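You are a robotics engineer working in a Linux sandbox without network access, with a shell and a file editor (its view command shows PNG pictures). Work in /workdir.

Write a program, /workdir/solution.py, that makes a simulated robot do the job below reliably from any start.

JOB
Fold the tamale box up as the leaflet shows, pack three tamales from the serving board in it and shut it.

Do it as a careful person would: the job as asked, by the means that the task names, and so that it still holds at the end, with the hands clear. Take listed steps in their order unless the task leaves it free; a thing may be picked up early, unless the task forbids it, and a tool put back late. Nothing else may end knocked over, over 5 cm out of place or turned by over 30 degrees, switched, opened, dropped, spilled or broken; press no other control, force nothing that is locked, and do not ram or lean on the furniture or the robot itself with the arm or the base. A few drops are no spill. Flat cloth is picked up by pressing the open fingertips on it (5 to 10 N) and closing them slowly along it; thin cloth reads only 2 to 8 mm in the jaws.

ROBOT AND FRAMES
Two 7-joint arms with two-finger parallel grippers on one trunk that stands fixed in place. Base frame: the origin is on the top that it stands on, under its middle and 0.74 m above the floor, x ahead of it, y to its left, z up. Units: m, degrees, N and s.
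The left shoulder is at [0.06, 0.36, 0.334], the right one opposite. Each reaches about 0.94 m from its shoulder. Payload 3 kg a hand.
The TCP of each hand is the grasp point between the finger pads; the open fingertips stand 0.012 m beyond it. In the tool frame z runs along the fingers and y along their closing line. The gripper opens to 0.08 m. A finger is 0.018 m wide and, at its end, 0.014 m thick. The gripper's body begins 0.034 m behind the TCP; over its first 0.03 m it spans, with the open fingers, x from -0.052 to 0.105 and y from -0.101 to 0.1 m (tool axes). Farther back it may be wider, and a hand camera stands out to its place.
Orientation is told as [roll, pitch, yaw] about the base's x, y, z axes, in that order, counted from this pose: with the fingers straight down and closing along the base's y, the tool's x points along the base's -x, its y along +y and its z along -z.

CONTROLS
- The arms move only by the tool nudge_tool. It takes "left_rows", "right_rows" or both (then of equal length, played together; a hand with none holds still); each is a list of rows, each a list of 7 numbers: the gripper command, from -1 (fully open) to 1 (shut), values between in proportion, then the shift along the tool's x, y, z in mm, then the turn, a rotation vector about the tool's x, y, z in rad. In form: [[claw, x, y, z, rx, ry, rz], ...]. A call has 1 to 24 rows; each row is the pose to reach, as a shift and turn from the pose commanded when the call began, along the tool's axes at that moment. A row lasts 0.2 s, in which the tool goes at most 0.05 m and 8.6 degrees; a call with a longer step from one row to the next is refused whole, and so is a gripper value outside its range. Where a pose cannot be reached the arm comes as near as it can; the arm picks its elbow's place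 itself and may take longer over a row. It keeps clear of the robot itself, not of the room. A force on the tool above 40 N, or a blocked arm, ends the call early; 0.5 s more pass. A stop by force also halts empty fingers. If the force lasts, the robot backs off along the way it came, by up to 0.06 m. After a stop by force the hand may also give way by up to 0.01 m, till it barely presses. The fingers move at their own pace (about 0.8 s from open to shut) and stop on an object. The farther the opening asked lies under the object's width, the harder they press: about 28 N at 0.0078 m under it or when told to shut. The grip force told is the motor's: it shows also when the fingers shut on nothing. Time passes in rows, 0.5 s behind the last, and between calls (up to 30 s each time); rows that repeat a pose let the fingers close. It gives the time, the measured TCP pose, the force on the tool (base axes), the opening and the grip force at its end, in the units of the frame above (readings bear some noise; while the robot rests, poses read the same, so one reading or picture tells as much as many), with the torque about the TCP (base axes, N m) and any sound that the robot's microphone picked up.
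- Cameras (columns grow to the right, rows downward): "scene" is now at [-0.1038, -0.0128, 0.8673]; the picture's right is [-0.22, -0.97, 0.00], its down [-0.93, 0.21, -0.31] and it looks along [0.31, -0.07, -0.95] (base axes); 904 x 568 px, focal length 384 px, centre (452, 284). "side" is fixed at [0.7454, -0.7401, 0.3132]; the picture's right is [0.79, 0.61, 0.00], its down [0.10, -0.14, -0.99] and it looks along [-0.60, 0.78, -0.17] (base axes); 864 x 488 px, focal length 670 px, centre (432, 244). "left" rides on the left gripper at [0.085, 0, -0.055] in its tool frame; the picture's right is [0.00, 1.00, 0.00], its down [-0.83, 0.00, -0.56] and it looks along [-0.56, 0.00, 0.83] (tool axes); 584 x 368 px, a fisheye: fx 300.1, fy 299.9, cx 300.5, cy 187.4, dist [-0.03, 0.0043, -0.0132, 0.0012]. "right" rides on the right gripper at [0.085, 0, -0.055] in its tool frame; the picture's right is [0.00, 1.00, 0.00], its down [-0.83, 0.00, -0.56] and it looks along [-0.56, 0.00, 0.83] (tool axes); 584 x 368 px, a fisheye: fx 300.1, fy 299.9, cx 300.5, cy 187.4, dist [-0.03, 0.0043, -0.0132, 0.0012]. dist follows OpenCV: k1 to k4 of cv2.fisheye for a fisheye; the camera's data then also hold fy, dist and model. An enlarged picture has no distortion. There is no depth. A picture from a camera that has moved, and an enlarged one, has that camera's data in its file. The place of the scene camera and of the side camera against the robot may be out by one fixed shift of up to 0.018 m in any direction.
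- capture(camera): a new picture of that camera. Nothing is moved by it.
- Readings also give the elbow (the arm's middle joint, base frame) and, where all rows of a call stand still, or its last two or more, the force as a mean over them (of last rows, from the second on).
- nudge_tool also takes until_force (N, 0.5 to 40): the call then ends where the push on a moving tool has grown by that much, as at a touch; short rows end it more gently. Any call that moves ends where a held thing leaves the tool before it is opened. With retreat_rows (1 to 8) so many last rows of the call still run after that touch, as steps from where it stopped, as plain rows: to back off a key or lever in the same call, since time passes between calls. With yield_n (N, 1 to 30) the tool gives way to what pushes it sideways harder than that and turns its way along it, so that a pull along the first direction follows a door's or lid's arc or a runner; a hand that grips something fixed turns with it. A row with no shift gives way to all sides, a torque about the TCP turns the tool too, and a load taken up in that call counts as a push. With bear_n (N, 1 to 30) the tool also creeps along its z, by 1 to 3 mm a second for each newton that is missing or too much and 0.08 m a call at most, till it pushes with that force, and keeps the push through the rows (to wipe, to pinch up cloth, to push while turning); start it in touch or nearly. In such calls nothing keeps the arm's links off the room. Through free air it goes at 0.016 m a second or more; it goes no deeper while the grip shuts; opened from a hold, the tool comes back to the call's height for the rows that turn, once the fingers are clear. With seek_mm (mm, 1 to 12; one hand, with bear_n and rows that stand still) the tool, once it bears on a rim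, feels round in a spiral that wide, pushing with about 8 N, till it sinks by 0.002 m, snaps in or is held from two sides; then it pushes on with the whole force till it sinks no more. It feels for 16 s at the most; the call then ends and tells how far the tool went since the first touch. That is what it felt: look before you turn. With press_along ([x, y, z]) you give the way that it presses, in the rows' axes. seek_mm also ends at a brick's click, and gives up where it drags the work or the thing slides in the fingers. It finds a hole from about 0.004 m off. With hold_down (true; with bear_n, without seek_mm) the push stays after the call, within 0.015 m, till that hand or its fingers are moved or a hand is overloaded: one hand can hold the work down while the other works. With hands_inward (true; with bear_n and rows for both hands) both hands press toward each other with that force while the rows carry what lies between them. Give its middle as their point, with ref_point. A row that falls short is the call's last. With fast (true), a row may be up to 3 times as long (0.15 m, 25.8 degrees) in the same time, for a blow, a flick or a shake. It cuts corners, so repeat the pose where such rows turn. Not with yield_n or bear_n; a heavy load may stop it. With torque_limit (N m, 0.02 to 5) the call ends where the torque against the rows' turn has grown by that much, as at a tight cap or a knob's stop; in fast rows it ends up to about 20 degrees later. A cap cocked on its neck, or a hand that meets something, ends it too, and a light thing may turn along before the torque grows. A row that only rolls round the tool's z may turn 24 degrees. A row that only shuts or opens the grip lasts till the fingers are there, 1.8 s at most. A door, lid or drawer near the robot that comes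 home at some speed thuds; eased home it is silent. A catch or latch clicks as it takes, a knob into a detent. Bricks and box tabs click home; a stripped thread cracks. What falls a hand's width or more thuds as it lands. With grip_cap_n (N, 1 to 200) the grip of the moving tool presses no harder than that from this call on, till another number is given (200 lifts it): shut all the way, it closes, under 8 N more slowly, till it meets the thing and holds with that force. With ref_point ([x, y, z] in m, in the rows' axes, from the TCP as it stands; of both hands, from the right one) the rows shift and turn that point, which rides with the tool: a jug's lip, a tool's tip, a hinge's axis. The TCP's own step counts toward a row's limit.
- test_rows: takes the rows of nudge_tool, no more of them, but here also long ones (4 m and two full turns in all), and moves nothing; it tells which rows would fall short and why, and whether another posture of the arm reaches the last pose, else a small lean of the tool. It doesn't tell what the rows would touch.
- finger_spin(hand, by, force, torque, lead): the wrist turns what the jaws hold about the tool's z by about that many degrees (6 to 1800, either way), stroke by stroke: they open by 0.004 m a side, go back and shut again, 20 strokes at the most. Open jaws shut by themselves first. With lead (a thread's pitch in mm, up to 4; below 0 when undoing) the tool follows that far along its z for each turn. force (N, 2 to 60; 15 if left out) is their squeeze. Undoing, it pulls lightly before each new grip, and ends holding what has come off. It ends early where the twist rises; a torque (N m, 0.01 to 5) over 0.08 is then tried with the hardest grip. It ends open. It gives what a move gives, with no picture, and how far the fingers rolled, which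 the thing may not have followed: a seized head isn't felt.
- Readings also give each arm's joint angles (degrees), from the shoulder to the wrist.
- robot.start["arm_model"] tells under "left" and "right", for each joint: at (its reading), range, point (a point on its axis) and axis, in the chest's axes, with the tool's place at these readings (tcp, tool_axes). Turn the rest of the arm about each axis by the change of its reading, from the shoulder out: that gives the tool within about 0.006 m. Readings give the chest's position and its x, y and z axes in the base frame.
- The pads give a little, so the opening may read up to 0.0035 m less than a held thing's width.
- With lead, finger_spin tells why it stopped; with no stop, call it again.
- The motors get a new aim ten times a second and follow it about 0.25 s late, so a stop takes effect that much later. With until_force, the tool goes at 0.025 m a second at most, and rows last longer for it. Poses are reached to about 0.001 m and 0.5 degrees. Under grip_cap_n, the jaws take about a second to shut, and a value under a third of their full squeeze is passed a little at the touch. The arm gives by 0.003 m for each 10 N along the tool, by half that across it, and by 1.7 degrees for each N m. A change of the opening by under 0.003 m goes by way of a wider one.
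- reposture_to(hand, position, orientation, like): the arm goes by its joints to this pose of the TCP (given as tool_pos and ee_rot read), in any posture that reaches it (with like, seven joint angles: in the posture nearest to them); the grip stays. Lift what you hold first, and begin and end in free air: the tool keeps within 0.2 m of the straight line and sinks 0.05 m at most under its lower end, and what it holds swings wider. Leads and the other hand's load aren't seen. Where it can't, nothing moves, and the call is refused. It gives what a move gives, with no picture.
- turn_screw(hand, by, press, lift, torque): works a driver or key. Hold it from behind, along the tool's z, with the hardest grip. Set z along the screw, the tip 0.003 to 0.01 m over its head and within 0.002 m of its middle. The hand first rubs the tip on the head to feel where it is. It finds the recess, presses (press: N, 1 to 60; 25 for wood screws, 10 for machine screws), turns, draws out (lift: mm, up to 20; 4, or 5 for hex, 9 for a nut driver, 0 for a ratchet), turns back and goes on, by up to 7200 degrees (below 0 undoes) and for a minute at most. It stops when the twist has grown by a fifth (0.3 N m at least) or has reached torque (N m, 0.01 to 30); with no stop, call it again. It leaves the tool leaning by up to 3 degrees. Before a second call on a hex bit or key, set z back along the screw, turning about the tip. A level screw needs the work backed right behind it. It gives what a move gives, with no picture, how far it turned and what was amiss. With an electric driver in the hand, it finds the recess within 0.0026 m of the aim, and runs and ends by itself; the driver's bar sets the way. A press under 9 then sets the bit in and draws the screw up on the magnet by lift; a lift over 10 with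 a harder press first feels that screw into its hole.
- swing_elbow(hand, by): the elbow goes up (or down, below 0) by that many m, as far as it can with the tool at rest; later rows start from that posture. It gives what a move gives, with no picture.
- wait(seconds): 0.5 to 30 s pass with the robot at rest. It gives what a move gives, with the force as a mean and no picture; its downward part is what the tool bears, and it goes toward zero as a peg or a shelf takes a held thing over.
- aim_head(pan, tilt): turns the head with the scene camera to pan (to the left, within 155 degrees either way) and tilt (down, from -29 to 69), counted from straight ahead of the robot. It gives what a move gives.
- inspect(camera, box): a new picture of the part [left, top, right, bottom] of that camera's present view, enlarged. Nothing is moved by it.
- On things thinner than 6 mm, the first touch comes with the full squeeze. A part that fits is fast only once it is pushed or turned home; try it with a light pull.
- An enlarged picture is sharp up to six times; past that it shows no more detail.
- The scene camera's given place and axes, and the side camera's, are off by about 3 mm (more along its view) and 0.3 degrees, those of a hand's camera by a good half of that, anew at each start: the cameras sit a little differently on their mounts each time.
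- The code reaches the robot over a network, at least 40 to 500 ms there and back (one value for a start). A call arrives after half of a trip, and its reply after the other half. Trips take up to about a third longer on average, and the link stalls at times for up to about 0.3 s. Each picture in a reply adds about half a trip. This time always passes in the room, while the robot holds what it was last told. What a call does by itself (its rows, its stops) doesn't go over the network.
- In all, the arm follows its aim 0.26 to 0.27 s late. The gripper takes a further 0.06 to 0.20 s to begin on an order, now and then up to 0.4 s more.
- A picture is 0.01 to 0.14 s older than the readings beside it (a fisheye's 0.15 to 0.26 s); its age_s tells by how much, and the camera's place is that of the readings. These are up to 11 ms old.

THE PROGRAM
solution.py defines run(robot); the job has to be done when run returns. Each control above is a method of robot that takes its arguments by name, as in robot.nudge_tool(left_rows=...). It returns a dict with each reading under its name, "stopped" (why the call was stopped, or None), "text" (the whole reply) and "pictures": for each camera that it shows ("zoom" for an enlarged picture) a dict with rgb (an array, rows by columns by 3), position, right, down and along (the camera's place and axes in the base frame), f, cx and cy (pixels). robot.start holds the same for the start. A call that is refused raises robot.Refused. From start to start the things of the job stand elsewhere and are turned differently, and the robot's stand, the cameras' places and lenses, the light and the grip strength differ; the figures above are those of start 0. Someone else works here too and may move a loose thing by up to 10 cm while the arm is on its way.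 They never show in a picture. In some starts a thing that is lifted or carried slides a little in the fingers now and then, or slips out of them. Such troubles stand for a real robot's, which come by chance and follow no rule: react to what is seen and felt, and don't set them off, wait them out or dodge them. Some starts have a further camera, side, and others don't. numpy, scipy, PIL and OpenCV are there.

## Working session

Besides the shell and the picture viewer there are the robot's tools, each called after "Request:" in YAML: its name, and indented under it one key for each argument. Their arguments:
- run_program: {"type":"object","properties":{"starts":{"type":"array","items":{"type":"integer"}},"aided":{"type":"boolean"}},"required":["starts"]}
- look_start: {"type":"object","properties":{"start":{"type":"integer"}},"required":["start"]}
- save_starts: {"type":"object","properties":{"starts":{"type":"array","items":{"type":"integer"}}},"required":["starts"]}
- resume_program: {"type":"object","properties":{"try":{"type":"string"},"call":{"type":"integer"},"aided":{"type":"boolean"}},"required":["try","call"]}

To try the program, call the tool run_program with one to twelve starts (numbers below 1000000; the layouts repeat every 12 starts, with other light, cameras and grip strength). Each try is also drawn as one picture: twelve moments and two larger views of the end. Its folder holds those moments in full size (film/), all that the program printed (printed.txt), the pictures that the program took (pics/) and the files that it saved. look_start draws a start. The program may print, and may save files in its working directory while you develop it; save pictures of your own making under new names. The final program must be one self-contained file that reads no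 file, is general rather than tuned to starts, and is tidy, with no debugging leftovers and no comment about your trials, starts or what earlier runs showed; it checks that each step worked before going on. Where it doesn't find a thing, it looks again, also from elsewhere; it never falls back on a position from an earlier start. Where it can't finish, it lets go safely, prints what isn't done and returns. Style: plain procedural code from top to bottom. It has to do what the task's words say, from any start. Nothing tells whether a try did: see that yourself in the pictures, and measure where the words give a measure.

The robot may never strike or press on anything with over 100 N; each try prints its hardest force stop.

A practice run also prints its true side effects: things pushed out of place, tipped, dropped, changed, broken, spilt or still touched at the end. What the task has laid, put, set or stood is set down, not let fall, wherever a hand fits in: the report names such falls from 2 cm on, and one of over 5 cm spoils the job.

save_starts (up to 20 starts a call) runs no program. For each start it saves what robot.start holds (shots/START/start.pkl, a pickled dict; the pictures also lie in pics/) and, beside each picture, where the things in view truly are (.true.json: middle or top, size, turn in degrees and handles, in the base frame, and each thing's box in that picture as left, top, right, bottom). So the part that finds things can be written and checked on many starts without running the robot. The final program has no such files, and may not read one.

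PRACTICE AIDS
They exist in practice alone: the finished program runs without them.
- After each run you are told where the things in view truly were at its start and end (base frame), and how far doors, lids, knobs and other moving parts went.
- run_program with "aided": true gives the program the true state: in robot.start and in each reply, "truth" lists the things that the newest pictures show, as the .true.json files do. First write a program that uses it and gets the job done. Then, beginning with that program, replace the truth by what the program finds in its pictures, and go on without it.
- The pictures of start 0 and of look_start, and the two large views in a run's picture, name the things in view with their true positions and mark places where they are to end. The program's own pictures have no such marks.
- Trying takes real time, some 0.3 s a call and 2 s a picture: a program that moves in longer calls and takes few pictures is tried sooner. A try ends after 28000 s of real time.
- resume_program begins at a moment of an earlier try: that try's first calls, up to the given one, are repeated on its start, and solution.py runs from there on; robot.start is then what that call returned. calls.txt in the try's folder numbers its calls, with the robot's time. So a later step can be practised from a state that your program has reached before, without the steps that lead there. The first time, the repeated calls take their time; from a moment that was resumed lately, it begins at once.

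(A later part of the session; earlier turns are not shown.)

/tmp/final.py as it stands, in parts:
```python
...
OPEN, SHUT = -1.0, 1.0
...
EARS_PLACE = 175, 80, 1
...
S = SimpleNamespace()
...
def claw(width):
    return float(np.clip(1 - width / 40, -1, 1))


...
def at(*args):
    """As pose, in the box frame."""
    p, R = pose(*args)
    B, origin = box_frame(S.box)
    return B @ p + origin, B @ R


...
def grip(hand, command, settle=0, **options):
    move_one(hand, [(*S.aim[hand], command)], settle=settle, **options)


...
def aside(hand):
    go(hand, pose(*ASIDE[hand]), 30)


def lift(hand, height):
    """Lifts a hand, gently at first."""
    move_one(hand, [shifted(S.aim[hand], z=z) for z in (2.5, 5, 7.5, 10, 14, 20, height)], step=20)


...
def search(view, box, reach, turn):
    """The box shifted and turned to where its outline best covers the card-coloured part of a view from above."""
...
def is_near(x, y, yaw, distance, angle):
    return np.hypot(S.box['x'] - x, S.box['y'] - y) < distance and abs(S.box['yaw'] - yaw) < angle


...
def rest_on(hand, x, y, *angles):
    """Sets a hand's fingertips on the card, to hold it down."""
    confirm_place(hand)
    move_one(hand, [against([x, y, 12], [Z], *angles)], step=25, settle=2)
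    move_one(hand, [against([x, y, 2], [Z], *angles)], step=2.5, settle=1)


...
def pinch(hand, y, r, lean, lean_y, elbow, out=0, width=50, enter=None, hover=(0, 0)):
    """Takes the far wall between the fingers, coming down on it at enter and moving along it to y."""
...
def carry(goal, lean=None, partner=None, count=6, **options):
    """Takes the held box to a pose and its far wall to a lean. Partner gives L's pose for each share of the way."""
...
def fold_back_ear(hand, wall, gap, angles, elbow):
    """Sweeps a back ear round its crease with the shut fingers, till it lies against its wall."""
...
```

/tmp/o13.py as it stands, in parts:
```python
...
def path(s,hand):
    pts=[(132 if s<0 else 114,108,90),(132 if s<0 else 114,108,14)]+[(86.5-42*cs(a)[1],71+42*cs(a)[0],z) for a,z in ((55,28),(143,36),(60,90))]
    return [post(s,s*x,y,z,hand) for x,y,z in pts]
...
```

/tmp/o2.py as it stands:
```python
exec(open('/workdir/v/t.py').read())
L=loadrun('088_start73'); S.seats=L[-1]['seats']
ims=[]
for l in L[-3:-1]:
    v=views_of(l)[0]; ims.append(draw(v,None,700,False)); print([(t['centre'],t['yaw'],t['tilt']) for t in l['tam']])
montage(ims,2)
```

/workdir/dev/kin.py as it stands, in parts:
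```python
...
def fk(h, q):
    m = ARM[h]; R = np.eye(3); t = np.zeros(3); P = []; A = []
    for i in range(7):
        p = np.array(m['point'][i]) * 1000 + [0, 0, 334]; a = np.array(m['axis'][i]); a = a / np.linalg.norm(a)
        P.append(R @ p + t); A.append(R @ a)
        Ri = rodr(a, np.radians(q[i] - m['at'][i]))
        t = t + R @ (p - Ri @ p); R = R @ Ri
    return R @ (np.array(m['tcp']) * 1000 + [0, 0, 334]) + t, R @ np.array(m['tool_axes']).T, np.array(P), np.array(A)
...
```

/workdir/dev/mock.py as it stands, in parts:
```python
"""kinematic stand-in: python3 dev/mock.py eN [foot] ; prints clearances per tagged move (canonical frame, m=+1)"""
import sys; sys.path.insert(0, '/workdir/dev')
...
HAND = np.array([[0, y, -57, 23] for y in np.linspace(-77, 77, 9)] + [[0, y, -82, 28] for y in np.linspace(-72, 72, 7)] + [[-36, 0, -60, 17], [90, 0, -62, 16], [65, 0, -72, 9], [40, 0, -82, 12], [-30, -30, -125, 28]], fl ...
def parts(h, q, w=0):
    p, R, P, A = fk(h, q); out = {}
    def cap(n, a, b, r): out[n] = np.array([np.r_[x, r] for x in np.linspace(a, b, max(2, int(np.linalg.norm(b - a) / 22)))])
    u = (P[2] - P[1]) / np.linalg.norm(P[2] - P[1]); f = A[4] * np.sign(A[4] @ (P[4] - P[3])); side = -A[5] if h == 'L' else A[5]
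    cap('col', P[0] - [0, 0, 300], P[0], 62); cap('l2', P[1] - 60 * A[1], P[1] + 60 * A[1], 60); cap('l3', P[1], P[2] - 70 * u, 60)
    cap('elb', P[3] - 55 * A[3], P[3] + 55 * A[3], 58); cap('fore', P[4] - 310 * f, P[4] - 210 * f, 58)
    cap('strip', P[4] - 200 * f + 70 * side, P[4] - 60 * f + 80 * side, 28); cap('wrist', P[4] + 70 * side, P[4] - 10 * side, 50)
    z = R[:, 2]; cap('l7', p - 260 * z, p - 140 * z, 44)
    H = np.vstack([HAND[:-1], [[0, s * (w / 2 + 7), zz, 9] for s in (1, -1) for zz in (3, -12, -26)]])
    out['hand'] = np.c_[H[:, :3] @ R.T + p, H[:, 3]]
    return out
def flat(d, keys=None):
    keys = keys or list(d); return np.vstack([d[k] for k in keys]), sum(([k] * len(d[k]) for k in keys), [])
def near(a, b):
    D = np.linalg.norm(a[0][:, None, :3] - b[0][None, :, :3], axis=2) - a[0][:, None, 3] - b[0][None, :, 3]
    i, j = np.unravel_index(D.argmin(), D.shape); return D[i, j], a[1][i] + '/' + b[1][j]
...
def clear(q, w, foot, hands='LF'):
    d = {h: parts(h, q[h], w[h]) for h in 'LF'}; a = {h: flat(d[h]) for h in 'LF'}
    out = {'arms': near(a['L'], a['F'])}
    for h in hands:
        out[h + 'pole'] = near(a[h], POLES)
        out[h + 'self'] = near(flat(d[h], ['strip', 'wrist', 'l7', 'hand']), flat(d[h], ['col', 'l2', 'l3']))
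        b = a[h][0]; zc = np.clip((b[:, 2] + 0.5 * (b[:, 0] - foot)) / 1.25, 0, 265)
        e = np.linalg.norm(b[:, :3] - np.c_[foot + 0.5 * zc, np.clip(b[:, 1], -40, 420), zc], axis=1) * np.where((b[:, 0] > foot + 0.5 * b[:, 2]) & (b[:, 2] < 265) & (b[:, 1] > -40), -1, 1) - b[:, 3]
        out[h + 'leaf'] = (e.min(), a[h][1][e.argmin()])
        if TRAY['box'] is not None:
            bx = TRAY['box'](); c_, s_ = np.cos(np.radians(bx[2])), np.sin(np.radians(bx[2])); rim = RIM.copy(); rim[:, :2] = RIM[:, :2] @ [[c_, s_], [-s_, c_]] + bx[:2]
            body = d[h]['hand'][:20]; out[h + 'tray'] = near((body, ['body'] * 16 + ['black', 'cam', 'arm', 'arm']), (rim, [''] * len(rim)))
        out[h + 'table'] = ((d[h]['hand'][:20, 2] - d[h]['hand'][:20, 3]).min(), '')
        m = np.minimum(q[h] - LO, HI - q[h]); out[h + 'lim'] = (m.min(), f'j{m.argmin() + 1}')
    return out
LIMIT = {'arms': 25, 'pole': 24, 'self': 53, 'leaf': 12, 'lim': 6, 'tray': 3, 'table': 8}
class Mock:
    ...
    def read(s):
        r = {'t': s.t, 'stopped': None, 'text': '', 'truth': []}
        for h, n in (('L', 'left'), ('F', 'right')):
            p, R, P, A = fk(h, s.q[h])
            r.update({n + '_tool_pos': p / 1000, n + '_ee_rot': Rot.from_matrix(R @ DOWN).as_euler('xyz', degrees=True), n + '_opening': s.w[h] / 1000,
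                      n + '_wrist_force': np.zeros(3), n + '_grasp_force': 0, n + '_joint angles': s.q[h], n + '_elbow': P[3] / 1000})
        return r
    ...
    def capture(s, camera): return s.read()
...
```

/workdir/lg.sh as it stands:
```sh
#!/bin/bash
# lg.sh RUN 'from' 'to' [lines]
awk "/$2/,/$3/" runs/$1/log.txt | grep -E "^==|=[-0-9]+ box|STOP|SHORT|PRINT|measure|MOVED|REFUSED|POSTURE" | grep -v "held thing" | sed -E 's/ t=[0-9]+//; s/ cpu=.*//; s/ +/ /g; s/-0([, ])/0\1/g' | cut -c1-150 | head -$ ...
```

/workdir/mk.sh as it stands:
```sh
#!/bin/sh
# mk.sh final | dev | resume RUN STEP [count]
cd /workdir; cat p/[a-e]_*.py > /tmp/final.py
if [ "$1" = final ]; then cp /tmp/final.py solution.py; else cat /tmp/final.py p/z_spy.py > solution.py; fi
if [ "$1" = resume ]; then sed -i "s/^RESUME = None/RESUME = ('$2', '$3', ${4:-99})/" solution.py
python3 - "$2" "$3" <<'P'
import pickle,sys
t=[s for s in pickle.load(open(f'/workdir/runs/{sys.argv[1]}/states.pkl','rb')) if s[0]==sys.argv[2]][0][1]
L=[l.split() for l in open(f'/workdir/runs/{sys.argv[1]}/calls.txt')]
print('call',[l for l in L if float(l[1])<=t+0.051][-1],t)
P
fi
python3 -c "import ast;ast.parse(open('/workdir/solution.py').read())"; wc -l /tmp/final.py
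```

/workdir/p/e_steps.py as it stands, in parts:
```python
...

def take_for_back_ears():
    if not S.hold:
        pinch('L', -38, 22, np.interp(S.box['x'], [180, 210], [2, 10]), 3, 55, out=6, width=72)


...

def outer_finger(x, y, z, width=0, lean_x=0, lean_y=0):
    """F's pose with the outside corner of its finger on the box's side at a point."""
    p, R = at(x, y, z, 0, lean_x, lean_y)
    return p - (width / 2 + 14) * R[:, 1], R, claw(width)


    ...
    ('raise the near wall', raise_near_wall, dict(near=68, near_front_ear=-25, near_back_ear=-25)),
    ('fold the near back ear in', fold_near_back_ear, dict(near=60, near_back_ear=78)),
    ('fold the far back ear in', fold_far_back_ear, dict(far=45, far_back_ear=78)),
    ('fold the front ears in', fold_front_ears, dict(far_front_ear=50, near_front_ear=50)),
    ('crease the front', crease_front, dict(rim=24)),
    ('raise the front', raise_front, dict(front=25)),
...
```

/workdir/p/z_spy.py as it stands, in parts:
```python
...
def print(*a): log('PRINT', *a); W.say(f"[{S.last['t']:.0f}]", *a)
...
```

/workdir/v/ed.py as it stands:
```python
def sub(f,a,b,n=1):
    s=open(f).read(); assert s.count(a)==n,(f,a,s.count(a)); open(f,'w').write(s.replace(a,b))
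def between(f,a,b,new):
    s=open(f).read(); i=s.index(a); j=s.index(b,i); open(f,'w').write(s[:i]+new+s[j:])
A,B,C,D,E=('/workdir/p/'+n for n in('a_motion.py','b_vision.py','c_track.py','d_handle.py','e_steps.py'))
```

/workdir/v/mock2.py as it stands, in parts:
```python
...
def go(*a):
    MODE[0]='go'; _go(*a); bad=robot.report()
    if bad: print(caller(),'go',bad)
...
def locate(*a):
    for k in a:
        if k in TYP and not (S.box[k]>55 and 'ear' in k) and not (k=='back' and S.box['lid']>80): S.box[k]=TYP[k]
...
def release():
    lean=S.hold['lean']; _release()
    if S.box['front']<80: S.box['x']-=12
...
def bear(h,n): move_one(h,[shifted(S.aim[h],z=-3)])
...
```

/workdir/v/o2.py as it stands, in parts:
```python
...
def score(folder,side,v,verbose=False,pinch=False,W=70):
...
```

```bash
cd /workdir; ./lg.sh 095_start106 '== fold the near back' '== zzz' 34 | cut -c1-260; grep -h SHORT runs/095_*/log.txt | cut -c1-200 | sort | uniq -c | sort -rn | head; grep -n "STOP" runs/095_start122/log.txt; sed -n '/== fold the near back/,$p' runs/095_start106/log.txt | head -30 | cut -c1-200
```

```text
== fold the near back ear in.8
 measure #21 SL share=0.58 err [0.0 -0.2 0.2] 
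 measure #21 SL share=0.58 err [0.0 -0.2 0.2] 
pinch:963 L=83,-38,24 f=0,0,0 w=2.7 | F=99 box=217,132,9 tilt=1
fold_near_back_ear:1195 L=90,-38,25 f=0,0,0 w=2.7 | F=79 box=176,95,3 tilt=1
 SHORT right row 6 (row 6: the arm would meet the robot's body; short by 0.005 m and 0.0 degrees)
fold_back_ear:1066 F=-107,111,24 f=0,1,1 w=0.0 | N=84 Nbe=-2 box=176,95,3 tilt=1
PRINT Trying to fold the near back ear in: a pose is out of reach.
withdraw:1092 F=-107,111,24 f=-1,0,0 w=11.8 | N=86 Nbe=5 box=176,95,3 tilt=1
 SHORT right row 6 (row 6: the arm would meet the robot's body; short by 0.008 m and 0.0 degrees)
withdraw:1093 F=-116,113,59 f=0,0,0 w=11.9 | N=79 Nbe=-3 box=176,95,3 tilt=1
PRINT While letting go: a pose is out of reach.
release:1009 L=100,-38,23 f=0,0,0 w=59.6 | F=65 box=204,129,8
 measure #22 S share=0.95 err [-0.3 -0.3 0.2] F=65(65) N=79(79) Nbe=-3(-3)
 measure #24 SL share=0.71 err [0.0 -0.3 0.3] 
pinch:963 L=83,-37,23 f=0,0,0 w=2.6 | F=98 box=203,129,8
fold_near_back_ear:1195 L=90,-38,24 f=0,0,0 w=2.6 | F=79 box=175,95,3 tilt=1
 SHORT right row 6 (row 6: the arm would meet the robot's body; short by 0.005 m and 0.0 degrees)
fold_back_ear:1066 F=-106,111,24 f=0,1,0 w=0.0 | N=82 Nbe=3 box=176,96,3 tilt=1
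PRINT Trying to fold the near back ear in: a pose is out of reach.
withdraw:1092 F=-106,111,24 f=-1,0,0 w=11.8 | N=86 Nbe=8 box=175,96,3 tilt=1
withdraw:1093 F=-122,112,83 f=0,0,0 w=11.9 | N=79 box=175,95,3 tilt=1
release:1009 L=100,-38,23 f=0,0,0 w=60.3 | F=65 box=205,130,8
 measure #25 S share=0.94 err [-0.3 -0.2 0.1] F=65(65) N=79(79) Nbe=1(1)
 measure #27 SL share=0.67 err [-0.0 -0.2 0.2] 
 measure #27 SL share=0.67 err [-0.0 -0.2 0.2] 
pinch:963 L=84,-38,24 f=0,0,0 w=2.8 | F=98 box=205,129,8
fold_near_back_ear:1195 L=90,-38,23 f=0,0,0 w=2.8 | F=80 box=176,95,3
 SHORT right row 6 (row 6: the arm would meet the robot's body; short by 0.007 m and 0.0 degrees)
fold_back_ear:1066 F=-108,111,25 f=0,0,0 w=0.1 | Nbe=3 box=176,95,3
PRINT Trying to fold the near back ear in: a pose is out of reach.
withdraw:1092 F=-108,111,25 f=0,0,0 w=12.1 | N=82 Nbe=8 box=176,96,3
 SHORT right row 2 (row 2: the arm would meet the robot's body; short by 0.006 m and 0.0 degrees)
withdraw:1093 F=-111,112,33 f=0,0,0 w=12.1 | Nbe=5 box=176,96,3
      2    SHORT right row 6 (row 6: the arm would meet the robot's body; short by 0.006 m and 0.0 degrees)
      2    SHORT right row 6 (row 6: the arm would meet the robot's body; short by 0.005 m and 0.0 degrees)
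      2    SHORT left  row 6 (row 6: the arm would meet the robot's body; short by 0.005 m and 0.0 degrees)
      2    SHORT left  row 1 (row 1: the arm would meet the robot's body; short by 0.008 m and 0.0 degrees)
      2    SHORT left  row 1 (row 1: the arm would meet the robot's body; short by 0.006 m and 0.0 degrees)
      1    SHORT right row 6 (row 6: the arm would meet the robot's body; short by 0.008 m and 0.0 degrees)
      1    SHORT right row 6 (row 6: the arm would meet the robot's body; short by 0.007 m and 0.0 degrees)
      1    SHORT right row 6 (row 6: the arm would meet the robot's body; short by 0.004 m and 0.0 degrees)
      1    SHORT right row 4 (row 4: the arm would meet the robot's body; short by 0.007 m and 0.0 degrees)
      1    SHORT right row 2 (row 2: the arm would meet the robot's body; short by 0.006 m and 0.0 degrees)
78:   STOP in row 9 (right hand): the force on the tool passed its limit at 40 N (the readings are from after the
206:   STOP in row 5 (right hand): the held thing left the tool; the commanded pose is now the measured one
== fold the near back ear in t=183.8
pinch:957 t=186 L=126,37,270 f=0,0,-0 w=71.9 |  box=217,134,9
pinch:958 t=188 go L  |  box=217,134,9
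   measure #21 SL share=0.58 err [0.0 -0.2 0.2]  cpu=0.2
   measure #21 SL share=0.58 err [0.0 -0.2 0.2]  cpu=0.1
pinch:960 t=191 L=89,-38,21 f=0,-0,-0 w=71.9 |  box=217,134,9
pinch:962 t=193 L=84,-38,21 f=0,-0,0 w=24.0 |  box=204,134,7
pinch:963 t=196 L=83,-38,24 f=-0,0,0 w=2.7 | F=99 box=217,132,9 tilt=1
fold_near_back_ear:1195 t=198 L=90,-38,25 f=-0,0,-0 w=2.7 | F=79 box=176,95,3 tilt=1
fold_near_back_ear:1197 t=201 go F  |  box=176,95,3 tilt=1
fold_back_ear:1063 t=202 F=-40,-80,130 f=-0,0,0 w=0.0 |  box=176,95,3 tilt=1
fold_back_ear:1064 t=205 go F  |  box=176,95,3 tilt=1
fold_back_ear:1065 t=206 F=-133,111,19 f=-0,0,-1 w=0.0 |  box=176,94,3 tilt=1
   SHORT right row 6 (row 6: the arm would meet the robot's body; short by 0.005 m and 0.0 degrees)
fold_back_ear:1066 t=208 F=-107,111,24 f=-0,1,1 w=0.0 | N=84 Nbe=-2 box=176,95,3 tilt=1
PRINT Trying to fold the near back ear in: a pose is out of reach.
withdraw:1092 t=209 F=-107,111,24 f=-1,0,-0 w=11.8 | N=86 Nbe=5 box=176,95,3 tilt=1
   SHORT right row 6 (row 6: the arm would meet the robot's body; short by 0.008 m and 0.0 degrees)
withdraw:1093 t=211 F=-116,113,59 f=0,0,0 w=11.9 | N=79 Nbe=-3 box=176,95,3 tilt=1
PRINT While letting go: a pose is out of reach.
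withdraw:1092 t=212 F=-116,113,59 f=0,0,-0 w=23.8 |  box=176,95,3 tilt=1
withdraw:1093 t=214 F=-132,115,117 f=0,-1,1 w=23.8 |  box=176,95,3 tilt=1
withdraw:1096 t=214 F=-132,115,118 f=-0,-0,0 w=23.8 |  box=176,95,3 tilt=1
let_go:1131 t=219 go F  |  box=176,94,3 tilt=1
let_go:1135 t=222 L=90,-38,23 f=0,0,-0 w=2.7 |  box=205,129,8 tilt=1
release:1009 t=223 L=100,-38,23 f=-0,-0,-0 w=59.6 | F=65 box=204,129,8
release:1011 t=225 L=112,-38,84 f=0,-0,-0 w=59.6 |  box=204,129,8
release:1012 t=227 go L  |  box=204,129,8
   measure #22 S share=0.95 err [-0.3 -0.3 0.2] F=65(65) N=79(79) Nbe=-3(-3) cpu=1.0
pinch:957 t=229 L=139,43,270 f=0,0,0 w=71.7 |  box=204,129,8
```

```bash
cd /workdir; awk '$2>196 && $2<209' runs/095_start106/calls.txt | cut -c1-120; ls runs/095_start106/film | head -20; cat > solution.py <<'P'
import numpy as np, cv2, pickle
def run(robot):
    r=robot.start
    for k in r:
        if 'joint' in k or 'elbow' in k or 'pos' in k or 'rot' in k: print(k,r[k])
    p=robot.capture(camera='scene')['pictures']['scene']; cv2.imwrite('a.png',p['rgb'][...,::-1])
P
```

```text
101 198.2 s nudge_tool
102 201.3 s reposture_to
103 202.1 s nudge_tool
104 204.7 s reposture_to
105 206.1 s nudge_tool
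106 207.8 s nudge_tool
107 208.8 s nudge_tool
00_0s.png
01_29s.png
02_54s.png
03_72s.png
04_99s.png
05_131s.png
06_165s.png
07_208s.png
08_260s.png
09_306s.png
10_382s.png
11_454s.png
```

Request:
resume_program:
  try: "095_start106"
  call: 106

```text
start 106: the program ran to its end; ended at 207 s after 1 calls; force stops 0; side effects: tamale box right side is still touched; tamale box left back ear is still touched; picture: runs/096_start106/film.png
truly, at the start (base frame, m): tamale box middle [0.199, 0.117, 0.002], turned 9.0 degrees; tamale middle [0.072, -0.195, 0.022], turned 5.0 degrees; tamale box inside top [0.198, 0.118, 0.003], turned 9.0 degrees; tamale middle [0.154, -0.195, 0.022], turned 0.0 degrees; tamale middle [0.236, -0.195, 0.022], turned -5.0 degrees; tamale box right front ear middle [0.326, 0.035, 0.002], turned to -0.0 degrees (shut 90.0, open 0.0); tamale box right side middle [0.311, 0.134, 0.002], turned to -0.0 degrees (shut 90.0, open 0.0); tamale box right back ear middle [0.295, 0.233, 0.002], turned to 0.0 degrees (shut 90.0, open 0.0)
truly, at the end (base frame, m): tamale box middle [0.176, 0.092, 0.003], turned 3.0 degrees; tamale middle [0.072, -0.195, 0.022], turned 5.0 degrees; tamale box inside top [0.176, 0.094, 0.005], turned 3.0 degrees; tamale middle [0.154, -0.195, 0.022], turned 0.0 degrees; tamale middle [0.236, -0.195, 0.022], turned -5.0 degrees; tamale box left back ear middle [0.08, 0.187, 0.028], turned to -2.9 degrees (shut 90.0, open 0.0); tamale box right side middle [0.267, 0.097, 0.031], turned to 78.6 degrees (shut 90.0, open 0.0); tamale box right front ear middle [0.272, -0.003, 0.031], turned to 0.0 degrees (shut 90.0, open 0.0); tamale box left lid wing middle [0.064, 0.286, 0.002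], turned to 0.8 degrees (shut 90.0, open 0.0); tamale box back wall middle [0.171, 0.193, 0.003], turned to -0.3 degrees (shut 90.0, open 0.0); tamale box left side middle [0.087, 0.088, 0.028], turned to 85.5 degrees (shut 90.0, open 0.0); tamale box front wall middle [0.181, -0.008, 0.003], turned to 0.3 degrees (shut 90.0, open 0.0); tamale box right back ear middle [0.262, 0.197, 0.031], turned to 0.0 degrees (shut 90.0, open 0.0); tamale box wall top middle [0.183, -0.038, 0.003], turned to 0.0 degrees (shut 90.0, open 0.0); tamale box lid middle [0.166, 0.288, 0.003], turned to 0.1 degrees (shut 90.0, open 0.0); tamale box inner wall middle [0.184, -0.067, 0.003], turned to -0.0 degrees (shut 90.0, open 0.0)
truly, parts that move: tamale box right front ear turns from 90 (shut) to 0 (open) degrees: -0 at the start, -0 to -0 on the way, 0 at the end; tamale box right side turns from 90 (shut) to 0 (open) degrees: -0 at the start, -0 to 114.7 on the way, 78.6 at the end; tamale box right back ear turns from 90 (shut) to 0 (open) degrees: 0 at the start, 0 to 0 on the way, 0 at the end; tamale box right lid wing turns from 90 (shut) to 0 (open) degrees: 0 at the start, 0 to 0.1 on the way, 0.1 at the end; tamale box inner wall turns from 90 (shut) to 0 (open) degrees: -0 at the start, -0 to -0 on the way, -0 at the end; tamale box wall top turns from 90 (shut) to 0 (open) degrees: -0 at the start, -0 to 0.1 on the way, 0 at the end; tamale box front wall turns from 90 (shut) to 0 (open) degrees: -0 at the start, -0 to 0.3 on the way, 0.3 at the end; tamale box left front ear turns from 90 (shut) to 0 (open) degrees: -0 at the start, -44.7 to 0.1 on the way, -20.2 at the end
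left_tool_pos [0.2699, 0.0634, 0.0369]
left_ee_rot [-10.3, -3.0, -86.5]
left_joint angles [-40.3, 64.8, 69.0, 150.6, -84.1, 52.2, 14.0]
left_elbow [0.3362, 0.4957, 0.4413]
right_tool_pos [0.0604, 0.2019, 0.0354]
right_ee_rot [-14.9, 4.2, 97.2]
right_joint angles [38.0, 57.4, 58.8, 114.6, -77.0, 64.5, 42.7]
right_elbow [0.2443, -0.1257, 0.4685]
right joints allow a turn about the tool's z of [30.0, -10.0]
chest position [0.0001, -0.0, 0.3339]
```

View /workdir/runs/095_start106/film/07_208s.png

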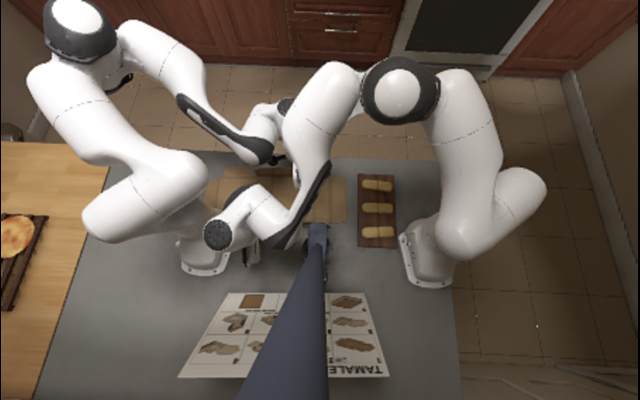

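```bash
cd /workdir; export OMP_NUM_THREADS=1; cat > /tmp/s2.py <<'P'
import sys; sys.path.insert(0,'/workdir/dev')
import mock, numpy as np
q={'L':np.array([-40.3,64.8,69.0,150.6,-84.1,52.2,14.0]),'F':np.array([38.0,57.4,58.8,114.6,-77.0,64.5,42.7])}
print(mock.clear(q,{'L':3,'F':0},372))
d={h:mock.parts(h,q[h],0) for h in 'LF'}
out=[]
for a in d['L']:
    for b in d['F']:
        out.append((round(mock.near(mock.flat(d['L'],[a]),mock.flat(d['F'],[b]))[0]),a,b))
print(sorted(out)[:8])
for b in d['F']: print(b,round(mock.near(mock.flat(d['F'],[b]),mock.POLES)[0]))
P
python3 /tmp/s2.py; cat dev/kin.py | cut -c1-200; cat runs/096_start106/printed.txt | tail -3
```

```text
{'arms': (np.float64(43.286629591713705), 'col/hand'), 'Lpole': (np.float64(155.26214685395234), 'hand/'), 'Lself': (np.float64(96.46285230610462), 'strip/l3'), 'Lleaf': (np.float64(26.777965113095995), 'hand'), 'Ltable': (np.float64(56.21388669026982), ''), 'Llim': (np.float64(23.400000000000006), 'j4'), 'Fpole': (np.float64(46.985380005156586), 'wrist/'), 'Fself': (np.float64(168.32856682851195), 'strip/l3'), 'Fleaf': (np.float64(233.5224883516603), 'elb'), 'Ftable': (np.float64(47.857155279569156), ''), 'Flim': (np.float64(41.6), 'j2')}
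[(43, 'col', 'hand'), (52, 'col', 'l7'), (52, 'l2', 'l7'), (62, 'l2', 'wrist'), (62, 'l7', 'fore'), (66, 'l3', 'l7'), (79, 'wrist', 'wrist'), (87, 'col', 'wrist')]
col 266
l2 238
l3 270
elb 216
fore 163
strip 61
wrist 47
l7 144
hand 76
"""offline arm model in the canonical frame (mm). L = left arm, F = right arm (family B)"""
import numpy as np, pickle
from scipy.spatial.transform import Rotation as Rot
from scipy.optimize import least_squares
exec(open('/workdir/dev/base.py').read())
AM = pickle.load(open('/workdir/shots/0/start.pkl', 'rb'))['arm_model']
ARM = {'L': AM['left'], 'F': AM['right']}
LO, HI = np.array(ARM['L']['range']).T
def rodr(a, t):
    K = np.array([[0, -a[2], a[1]], [a[2], 0, -a[0]], [-a[1], a[0], 0]]); return np.eye(3) + np.sin(t) * K + (1 - np.cos(t)) * K @ K
def fk(h, q):
    m = ARM[h]; R = np.eye(3); t = np.zeros(3); P = []; A = []
    for i in range(7):
        p = np.array(m['point'][i]) * 1000 + [0, 0, 334]; a = np.array(m['axis'][i]); a = a / np.linalg.norm(a)
        P.append(R @ p + t); A.append(R @ a)
        Ri = rodr(a, np.radians(q[i] - m['at'][i]))
        t = t + R @ (p - Ri @ p); R = R @ Ri
    return R @ (np.array(m['tcp']) * 1000 + [0, 0, 334]) + t, R @ np.array(m['tool_axes']).T, np.array(P), np.array(A)
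def jac(h, q):
    p, R, P, A = fk(h, q)
    return p, R, np.vstack([np.cross(A, p - P).T / 1000, A.T])
def ik(h, goal, q, n=40):
    q = np.array(q, float)
    for k in range(n):
        p, R, J = jac(h, q)
        e = np.r_[(goal[0] - p) / 1000, Rot.from_matrix(goal[1] @ R.T).as_rotvec()]
        if np.linalg.norm(e) < 1e-4: return q
        d = J.T @ np.linalg.solve(J @ J.T + 1e-5 * np.eye(6), e)
        q += np.degrees(d * min(1, 0.4 / np.abs(d).max()))
    return None
def manifold(h, goal, q0, step=4, n=150):
    """self-motion curve through the solution nearest q0"""
    q = ik(h, goal, q0, 200); out = []
    if q is None: return out
    for sgn in (1, -1):
        c = q.copy(); prev = None; part = []
        for k in range(n):
            v = np.linalg.svd(jac(h, c)[2])[2][-1]
            v = v * (np.sign(v[2]) * sgn if prev is None else np.sign(v @ prev)); prev = v
            c = ik(h, goal, c + step * v)
            if c is None or np.abs(c[[0, 2, 4]]).max() > 175: break
            part.append(c)
        out = part[::-1] + [q] + out if sgn < 0 else part
    return out
def margin(q): return np.minimum(q - LO, HI - q).min()
def box_pts(lo, hi, s=9):
    g = np.stack(np.meshgrid(*[np.linspace(a, b, max(2, int((b - a) / s) + 1)) for a, b in zip(lo, hi)]), -1).reshape(-1, 3)
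    return g[((g == lo) | (g == hi)).any(1)]
def hand_pts(w=0):
    parts = [box_pts([-22, -100, -60], [22, 100, -34]), box_pts([-28, -100, -100], [28, 100, -60]), box_pts([-52, -14, -78], [-22, 14, -44]),
             box_pts([-11, -12, -22], [11, 12, 0]) @ rot(Y, -34).T + [85, 0, -55], np.linspace([25, 0, -85], [85, 0, -60], 8)]
    for s in (1, -1): parts += [box_pts([-9, w / 2, -8], [9, w / 2 + 14, 12], 5) * [1, s, 1], box_pts([-10, w / 2, -34], [10, w / 2 + 25, -22], 6) * [1, s, 1]]
    return np.vstack(parts)
def spheres(h, q):
    p, R, P, A = fk(h, q); out = []
    def cap(a, b, r): out.extend([np.r_[x, r] for x in np.linspace(a, b, max(2, int(np.linalg.norm(b - a) / 25)))])
    u = (P[2] - P[1]) / np.linalg.norm(P[2] - P[1]); f = A[4] * np.sign(A[4] @ (P[4] - P[3]))
    cap(P[0] - [0, 0, 330], P[0], 60); cap(P[1] - 60 * A[1], P[1] + 60 * A[1], 60); cap(P[1], P[2] - 70 * u, 60)
    cap(P[3] - 55 * A[3], P[3] + 55 * A[3], 58); cap(P[4] - 310 * f, P[4] - 210 * f, 58)
    side = -A[5] if h == 'L' else A[5]
    cap(P[4] - 200 * f + 70 * side, P[4] - 60 * f + 80 * side, 28); cap(P[4] + 70 * side, P[4] - 10 * side, 50)
    z = R[:, 2]; cap(p - 260 * z, p - 140 * z, 44)
    return np.array(out)
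POLE = np.array([np.r_[x, 13] for x in np.linspace([0, 0, 0], [-120, -10, 850], 40)])
def dist(a, b): return (np.linalg.norm(a[:, None, :3] - b[None, :, :3], axis=2) - a[:, None, 3] - b[None, :, 3]).min()
def body(h, q, w=0):
    p, R = fk(h, q)[:2]; H = hand_pts(w) @ R.T + p
    return np.vstack([spheres(h, q), np.c_[H, np.zeros(len(H))]])
def leaflet(b, foot=315):
    ok = (b[:, 2] - b[:, 3] < 265) & (b[:, 1] + b[:, 3] > -20)
    return (((foot + 0.5 * b[ok, 2] - b[ok, 0]) / 1.118) - b[ok, 3]).min()
NOM = {'L': [40, 0, 0, 150, 0, 30, 40], 'F': [40, 0, 0, 150, 0, 30, 40]}
def scan(h, goal, q0=None, every=6):
    for q in manifold(h, goal, q0 or NOM[h])[::every]:
        if margin(q) > 0:
            P = fk(h, q)[2]; b = body(h, q)
            print(np.round(q).astype(int), 'm %.0f' % margin(q), 'E', np.round(P[3]).astype(int), 'W', np.round(P[4]).astype(int), 'pole %.0f leaf %.0f' % (dist(b, POLE), leaflet(b)))
right_elbow [0.2443, -0.1257, 0.4685]
right joints allow a turn about the tool's z of [30.0, -10.0]
chest position [0.0001, -0.0, 0.3339]
```

```bash
cd /workdir; export OMP_NUM_THREADS=1; python3 - <<'P'
s=open('dev/mock.py').read()
s=s.replace("""    H = np.vstack([HAND[:-1]""","""    def ring(n, c, a, r):
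        e = np.cross(a, [0.3, 0.5, 0.8]); e /= np.linalg.norm(e); t = np.linspace(0, 6.283, 10, endpoint=False)[:, None]
        out[n] = np.vstack([out[n], np.c_[c + (r - 14) * (np.cos(t) * e + np.sin(t) * np.cross(a, e)), np.full(10, 14)]])
    ring('l2', P[1] + 116 * A[1], A[1], 55); ring('l2', P[1] - 116 * A[1], A[1], 55); ring('l7', p - 286 * z, z, 45)
    H = np.vstack([HAND[:-1]""")
open('dev/mock.py','w').write(s)
P
python3 /tmp/s2.py | head -2; python3 - <<'P'
import sys; sys.path.insert(0,'/workdir/dev')
from kin import *
for h,q in (('L',[-40.3,64.8,69.0,150.6,-84.1,52.2,14.0]),('F',[38.0,57.4,58.8,114.6,-77.0,64.5,42.7])):
    p,R,P,A=fk(h,np.array(q)); print(h,np.round(p),'\n',np.round(P),'\n',np.round(A,2)); print(np.round((P[5:]-p)@R))
P
```

```text
{'arms': (np.float64(43.286629591713705), 'col/hand'), 'Lpole': (np.float64(155.26214685395234), 'hand/'), 'Lself': (np.float64(75.83636729159771), 'strip/l2'), 'Lleaf': (np.float64(26.777965113095995), 'hand'), 'Ltable': (np.float64(56.21388669026982), ''), 'Llim': (np.float64(23.400000000000006), 'j4'), 'Fpole': (np.float64(46.985380005156586), 'wrist/'), 'Fself': (np.float64(168.32856682851195), 'strip/l3'), 'Fleaf': (np.float64(233.5224883516603), 'elb'), 'Ftable': (np.float64(47.857155279569156), ''), 'Flim': (np.float64(41.6), 'j2')}
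[(43, 'col', 'hand'), (44, 'l2', 'wrist'), (51, 'l2', 'l7'), (52, 'col', 'l7'), (54, 'l7', 'fore'), (62, 'l3', 'l7'), (79, 'wrist', 'wrist'), (87, 'col', 'wrist')]
L [270.  64.  37.] 
 [[ 60. 360. 334.]
 [ 60. 360. 334.]
 [278. 545. 469.]
 [337. 494. 442.]
 [322. 163. 232.]
 [322. 163. 232.]
 [288.  70. 135.]] 
 [[ 0.    0.   -1.  ]
 [-0.65  0.76  0.  ]
 [-0.69 -0.59 -0.43]
 [ 0.07  0.53 -0.84]
 [ 0.25  0.81  0.53]
 [ 0.97 -0.19 -0.16]
 [ 0.17  0.06  0.98]]
[[  85.   21. -207.]
 [  -0.    0. -100.]]
F [ 60. 202.  36.] 
 [[  60. -360.  334.]
 [  60. -360.  334.]
 [ 270. -196.  504.]
 [ 245. -126.  468.]
 [  71.  154.  255.]
 [  71.  154.  255.]
 [  34.  206.  132.]] 
 [[ 0.    0.    1.  ]
 [-0.62  0.79  0.  ]
 [ 0.66  0.52  0.54]
 [-0.68  0.12  0.72]
 [-0.56  0.55 -0.62]
 [-0.62 -0.77 -0.14]
 [ 0.26 -0.04 -0.96]]
[[  65.  -60. -207.]
 [   0.    0. -100.]]
```

```bash
cd /workdir; cat runs/*/log.txt runs/*/printed.txt 2>/dev/null | grep -oE "row [0-9]+: [^;]*" | sed 's/row [0-9]*: //' | sed -E 's/[0-9]+/N/g' | sort | uniq -c | sort -rn | head -12; grep -h "REFUSED" runs/*/log.txt | cut -c1-160| sed -E 's/[0-9]+/N/g' | sort | uniq -c | sort -rn | head -5
```

```text
     84 the arm would meet the robot's body
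     37 joint N, N at its end (N is at the shoulder)
     35 the arm would meet the other arm
      4 joint N at its end (N is at the shoulder)
     49    REFUSED reposture_to it found no way there; nothing moved
      1    REFUSED L [N, N, N, N, N, N, N] [-N, N, N, N, -N, N, N]
      1    REFUSED L [N, N, N, N, -N, N, N] [N, N, N, N, -N, N, N]
      1    REFUSED L [N, N, N, N, -N, N, -N] [N, N, N, N, -N, N, N]
      1    REFUSED F [-N, N, N, N, -N, N, N] [N, N, N, N, -N, N, N]
```

```bash
cd /workdir; export OMP_NUM_THREADS=1; python3 - <<'P'
s=open('dev/mock.py').read()
s=s.replace("""        out[h + 'pole'] =""","""        out[h + 'base'] = near(a[h], flat(d['L' if h == 'F' else 'F'], ['col']))
        out[h + 'pole'] =""")
s=s.replace("LIMIT = {'arms': 25,","LIMIT = {'base': 52, 'arms': 25,")
s=s.replace("""    ring('l2', P[1] + 116 * A[1], A[1], 55); ring('l2', P[1] - 116 * A[1], A[1], 55); ring('l7', p - 286 * z, z, 45)\n""","")
open('dev/mock.py','w').write(s)
P
cat > /tmp/s3.py <<'P'
import sys; sys.path.insert(0,'/workdir/v')
from o2 import *
lo=[170,74,-8,-30,-22,-20,0,0,-45,-120,-16,-10,0]; hi=[225,135,14,120,15,12,60,110,50,60,10,6,60]
seed=int(sys.argv[1])
for v0 in ([178,84,2,90,-10,-2,50,58,-40,-30,-10,2,50],[185,80,0,70,-10,0,38,58,-40,-30,-10,0,35],[185,80,0,10,-10,0,38,58,-40,-30,-10,0,35]):
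    s,v=search(lambda v:score('F',-1,v,pinch=True),v0,[6,5,3,12,4,4,8,12,12,15,4,4,8],lo,hi,seed=seed); print(round(s,2),np.round(v).astype(int).tolist()); score('F',-1,v,True,pinch=True)
P
python3 /tmp/s3.py 0 > /tmp/o0.txt & python3 /tmp/s3.py 1 > /tmp/o1.txt; wait; cat /tmp/o0.txt /tmp/o1.txt
```

```text
3.28 [172, 77, 1, 102, -16, 4, 53, 67, -25, -30, -11, 5, 57]
arms=31(wrist/wrist) Lleaf=19(hand) Lcard=15() Fbase=53(l7/col) Fpole=28(wrist/) Fcard=7() {'F': [22, 56, 66, 132, -84, 66, 42], 'L': [-35, 58, 66, 150, -80, 44, 12]}
3.42 [172, 76, 0, 96, -17, 3, 48, 60, -39, -30, -9, 6, 60]
arms=31(wrist/wrist) Lleaf=22(hand) Lcard=15() Fbase=53(hand/col) Fpole=26(wrist/) Fcard=6() {'F': [24, 52, 63, 132, -82, 63, 50], 'L': [-34, 62, 67, 149, -84, 46, 14]}
3.9 [176, 81, 4, 97, -19, 6, 48, 77, -45, -38, -6, 5, 48]
arms=34(l2/l7) Lleaf=21(hand) Lcard=15() Fbase=52(hand/col) Fpole=22(wrist/) Fcard=5() {'F': [26, 51, 62, 131, -80, 65, 45], 'L': [-28, 48, 62, 150, -81, 34, 20]}
3.01 [172, 74, 0, 107, -16, 4, 54, 34, -15, -75, -11, 6, 58]
arms=35(wrist/wrist) Lleaf=19(hand) Lcard=15() Fbase=56(hand/col) Fpole=26(wrist/) Fcard=7() {'F': [21, 57, 66, 132, -85, 68, 39], 'L': [-37, 59, 66, 151, -82, 44, 11]}
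3.01 [171, 74, -1, 109, -17, 4, 52, 0, -16, -41, -10, 6, 55]
arms=33(wrist/wrist) Lleaf=22(hand) Lcard=15() Fbase=55(l7/col) Fpole=27(hand/) Fcard=6() {'F': [23, 55, 65, 132, -83, 66, 38], 'L': [-35, 56, 65, 151, -82, 40, 11]}
3.27 [175, 74, 1, 107, -17, 5, 51, 0, -27, -58, -9, 6, 54]
arms=33(wrist/wrist) Lleaf=19(hand) Lcard=15() Fbase=55(l7/col) Fpole=25(wrist/) Fcard=7() {'F': [23, 54, 65, 132, -83, 66, 38], 'L': [-33, 54, 64, 150, -81, 39, 13]}
```

```bash
cd /workdir; for s in 106 122; do sed -n '/== fold the near back/,/== fold the front/p' runs/094_start$s/log.txt | cut -c1-200 | head -18; done;  sed -n '/== fold the far back/,/== fold the near/p' runs/094_start122/log.txt | cut -c1-200 | tail -14
```

```text
== fold the near back ear in t=250.6
fold_near_back_ear:1210 t=253 L=153,109,270 f=-0,-0,0 w=70.5 |  box=182,80,0
fold_near_back_ear:1211 t=255 go L  |  box=182,80,0
   measure #27 SL share=0.95 err [1.3 -0.0 0.1]  cpu=0.2
rest_on:866 t=257 L=100,191,14 f=0,-0,-1 w=70.5 |  box=182,80,0
rest_on:867 t=259 L=101,192,7 f=-3,1,13 w=70.5 |  box=182,80,0
fold_near_back_ear:1214 t=262 go F  |  box=182,80,0
fold_back_ear:1062 t=263 F=-20,-40,140 f=0,-0,0 w=0.0 |  box=182,80,0
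fold_back_ear:1063 t=265 go F  |  box=182,80,0
fold_back_ear:1064 t=267 F=-134,111,19 f=1,0,-0 w=0.0 |  box=182,80,0
fold_back_ear:1065 t=275 F=-81,31,22 f=-0,-0,0 w=0.0 | Nbe=3 TAM 74,-199,22 TAM 156,-202,22 TAM 237,-205,22 box=242,60,14
fold_back_ear:1066 t=279 F=-72,99,101 f=0,-1,0 w=0.0 |  box=241,61,14
fold_near_back_ear:1216 t=281 go F  |  box=241,61,14
fold_near_back_ear:1217 t=284 go F  | MOVED serving board [2.0 -7.0 0.0] box=241,61,14
fold_near_back_ear:1218 t=286 L=100,192,75 f=-0,1,0 w=70.5 |  box=241,61,14
fold_near_back_ear:1219 t=288 go L  |  box=241,61,14
   measure #28 S share=0.76 err [1.1 0.6 0.1] N=80(79) Nbe=1(2) cpu=0.9
PRINT Trying to fold the near back ear in: the card is not bent far enough.
== fold the near back ear in t=284.6
fold_near_back_ear:1210 t=287 L=154,111,270 f=0,0,-0 w=70.4 |  box=181,80,0
fold_near_back_ear:1211 t=289 go L  |  box=181,80,0
   measure #36 SL share=0.88 err [-1.2 -0.3 -0.4]  cpu=0.2
rest_on:866 t=291 L=99,192,13 f=0,0,-1 w=70.4 |  box=181,80,0
rest_on:867 t=293 L=99,193,7 f=-4,2,13 w=70.4 |  box=182,80,0
fold_near_back_ear:1214 t=296 go F  |  box=182,80,0
fold_back_ear:1062 t=297 F=-20,-40,140 f=0,-0,-0 w=0.1 |  box=182,80,0
fold_back_ear:1063 t=299 go F  |  box=182,80,0
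fold_back_ear:1064 t=301 F=-136,109,18 f=-0,0,0 w=0.1 |  box=182,80,0
fold_back_ear:1065 t=309 F=-81,33,22 f=-0,-0,-0 w=0.1 | F=55 Nbe=4 TAM 179,-202,22 TAM 97,-199,22 box=236,61,13
fold_back_ear:1066 t=313 F=-74,99,101 f=-0,-0,-0 w=0.1 |  box=235,61,13
fold_near_back_ear:1216 t=315 go F  |  box=235,61,13
fold_near_back_ear:1217 t=318 go F  |  box=235,61,13
fold_near_back_ear:1218 t=320 L=101,192,76 f=0,-1,-1 w=70.1 |  box=235,62,13
fold_near_back_ear:1219 t=322 go L  | MOVED serving board [1.0 4.0 0.0] box=235,62,13
   measure #37 S share=0.91 err [-1.2 -0.2 -0.4] N=80(79) Nbe=91(3) cpu=0.7
== fold the front ears in t=322.4
   measure #33 SF share=0.87 err [-1.0 0.1 -0.2]  cpu=0.2
rest_on:866 t=257 F=-2,-93,12 f=0,0,-0 w=80.0 |  box=181,80,0
rest_on:867 t=259 F=0,-91,3 f=1,-2,6 w=79.6 |  box=181,80,0
bear:876 t=260 F=0,-91,3 f=-1,-6,15 w=79.6 |  box=181,80,0
fold_back_ear:1062 t=262 L=155,110,270 f=-0,-0,-0 w=0.2 |  box=181,80,0
fold_back_ear:1063 t=264 go L  |  box=181,81,0
fold_back_ear:1064 t=266 L=117,110,15 f=-1,1,0 w=0.2 |  box=181,81,0
fold_back_ear:1065 t=273 L=88,33,21 f=-0,5,5 w=0.2 | F=34 Fbe=172 box=181,80,0
fold_back_ear:1066 t=277 L=99,102,100 f=-0,-1,0 w=0.2 | F=51 Fbe=91 box=181,80,0
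fold_far_back_ear:1203 t=279 go L  |  box=181,80,0
fold_far_back_ear:1204 t=281 F=-1,-92,88 f=1,1,-0 w=79.8 |  box=181,80,0
fold_far_back_ear:1205 t=285 go F  |  box=181,80,0
   measure #34 S share=0.96 err [-1.3 -0.2 -0.3] F=52(51) Fbe=92(91) cpu=0.8
== fold the near back ear in t=284.6
```

```bash
cd /workdir; export OMP_NUM_THREADS=1; cat > /tmp/e.py <<'P'
exec(open('v/ed.py').read())
between(E,'def take_for_back_ears','def outer_finger','''def ready_for_back_ear():
    if not is_near(*EARS_PLACE, 12, 6):
        pinch('L', -40, 22, np.interp(S.box['x'], [180, 210], [2, 10]), 0, 4, out=6, width=72)
        carry(np.add(EARS_PLACE, [10, 0, 0]), 0)
        release()
        S.box['far'] = 64
        locate('far')


def fold_far_back_ear():
    ready_for_back_ear()
    grip('F', OPEN)
    go('F', at(0, -90, 90, 35), 33)
    rest_on('F', 0, -90, 35)
    bear('F', 18)
    fold_back_ear('L', 'far', 10, (6, 28, -1), 29)
    aside('L')
    lift('F', 90)
    aside('F')


def fold_near_back_ear():
    ready_for_back_ear()
    grip('L', claw(74))
    go('L', at(96, 198, 80, 0, 29), 29)
    rest_on('L', 84, 198, 0, 29)
    bear('L', 22)
    halfway = at(-20, -40, 140, 80, 5, -5)
    go('F', halfway, 40)
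    fold_back_ear('F', 'near', 26, (87, 1, -6), 50)
    go('F', halfway, 40)
    aside('F')
    lift('L', 70)
    aside('L')


''')
sub(E,'''    ('fold the near back ear in', fold_near_back_ear, dict(near=60, near_back_ear=78)),
    ('fold the far back ear in', fold_far_back_ear, dict(far=45, far_back_ear=78)),
''','''    ('fold the far back ear in', fold_far_back_ear, dict(far=45, far_back_ear=78)),
    ('fold the near back ear in', fold_near_back_ear, dict(near=60, near_back_ear=78)),
''')
P
python3 /tmp/e.py; ./mk.sh dev; python3 v/mock2.py 2>&1 | sed -n '/far back ear/,/front ears/p' | cut -c1-200
```

```text
1628 /tmp/final.py
== fold the far back ear in 247
   wander [-10. -14. -51.]
== fold the near back ear in 310
   wander [46. 17. 10.]
   wander [46. 17. 10.]
fold_near_back_ear:1220 Llim=5(j4)
fold_near_back_ear:1221 go Llim=5(j4)
== fold the front ears in 358
```

```bash
cd /workdir; python3 - <<'P'
exec(open('v/ed.py').read())
sub(E,'''    aside('F')
    lift('L', 70)
    aside('L')


def outer_finger''','''    aside('F')
    lift('L', 60)
    aside('L')


def outer_finger''')
P
./mk.sh dev
```

```text
1628 /tmp/final.py
```

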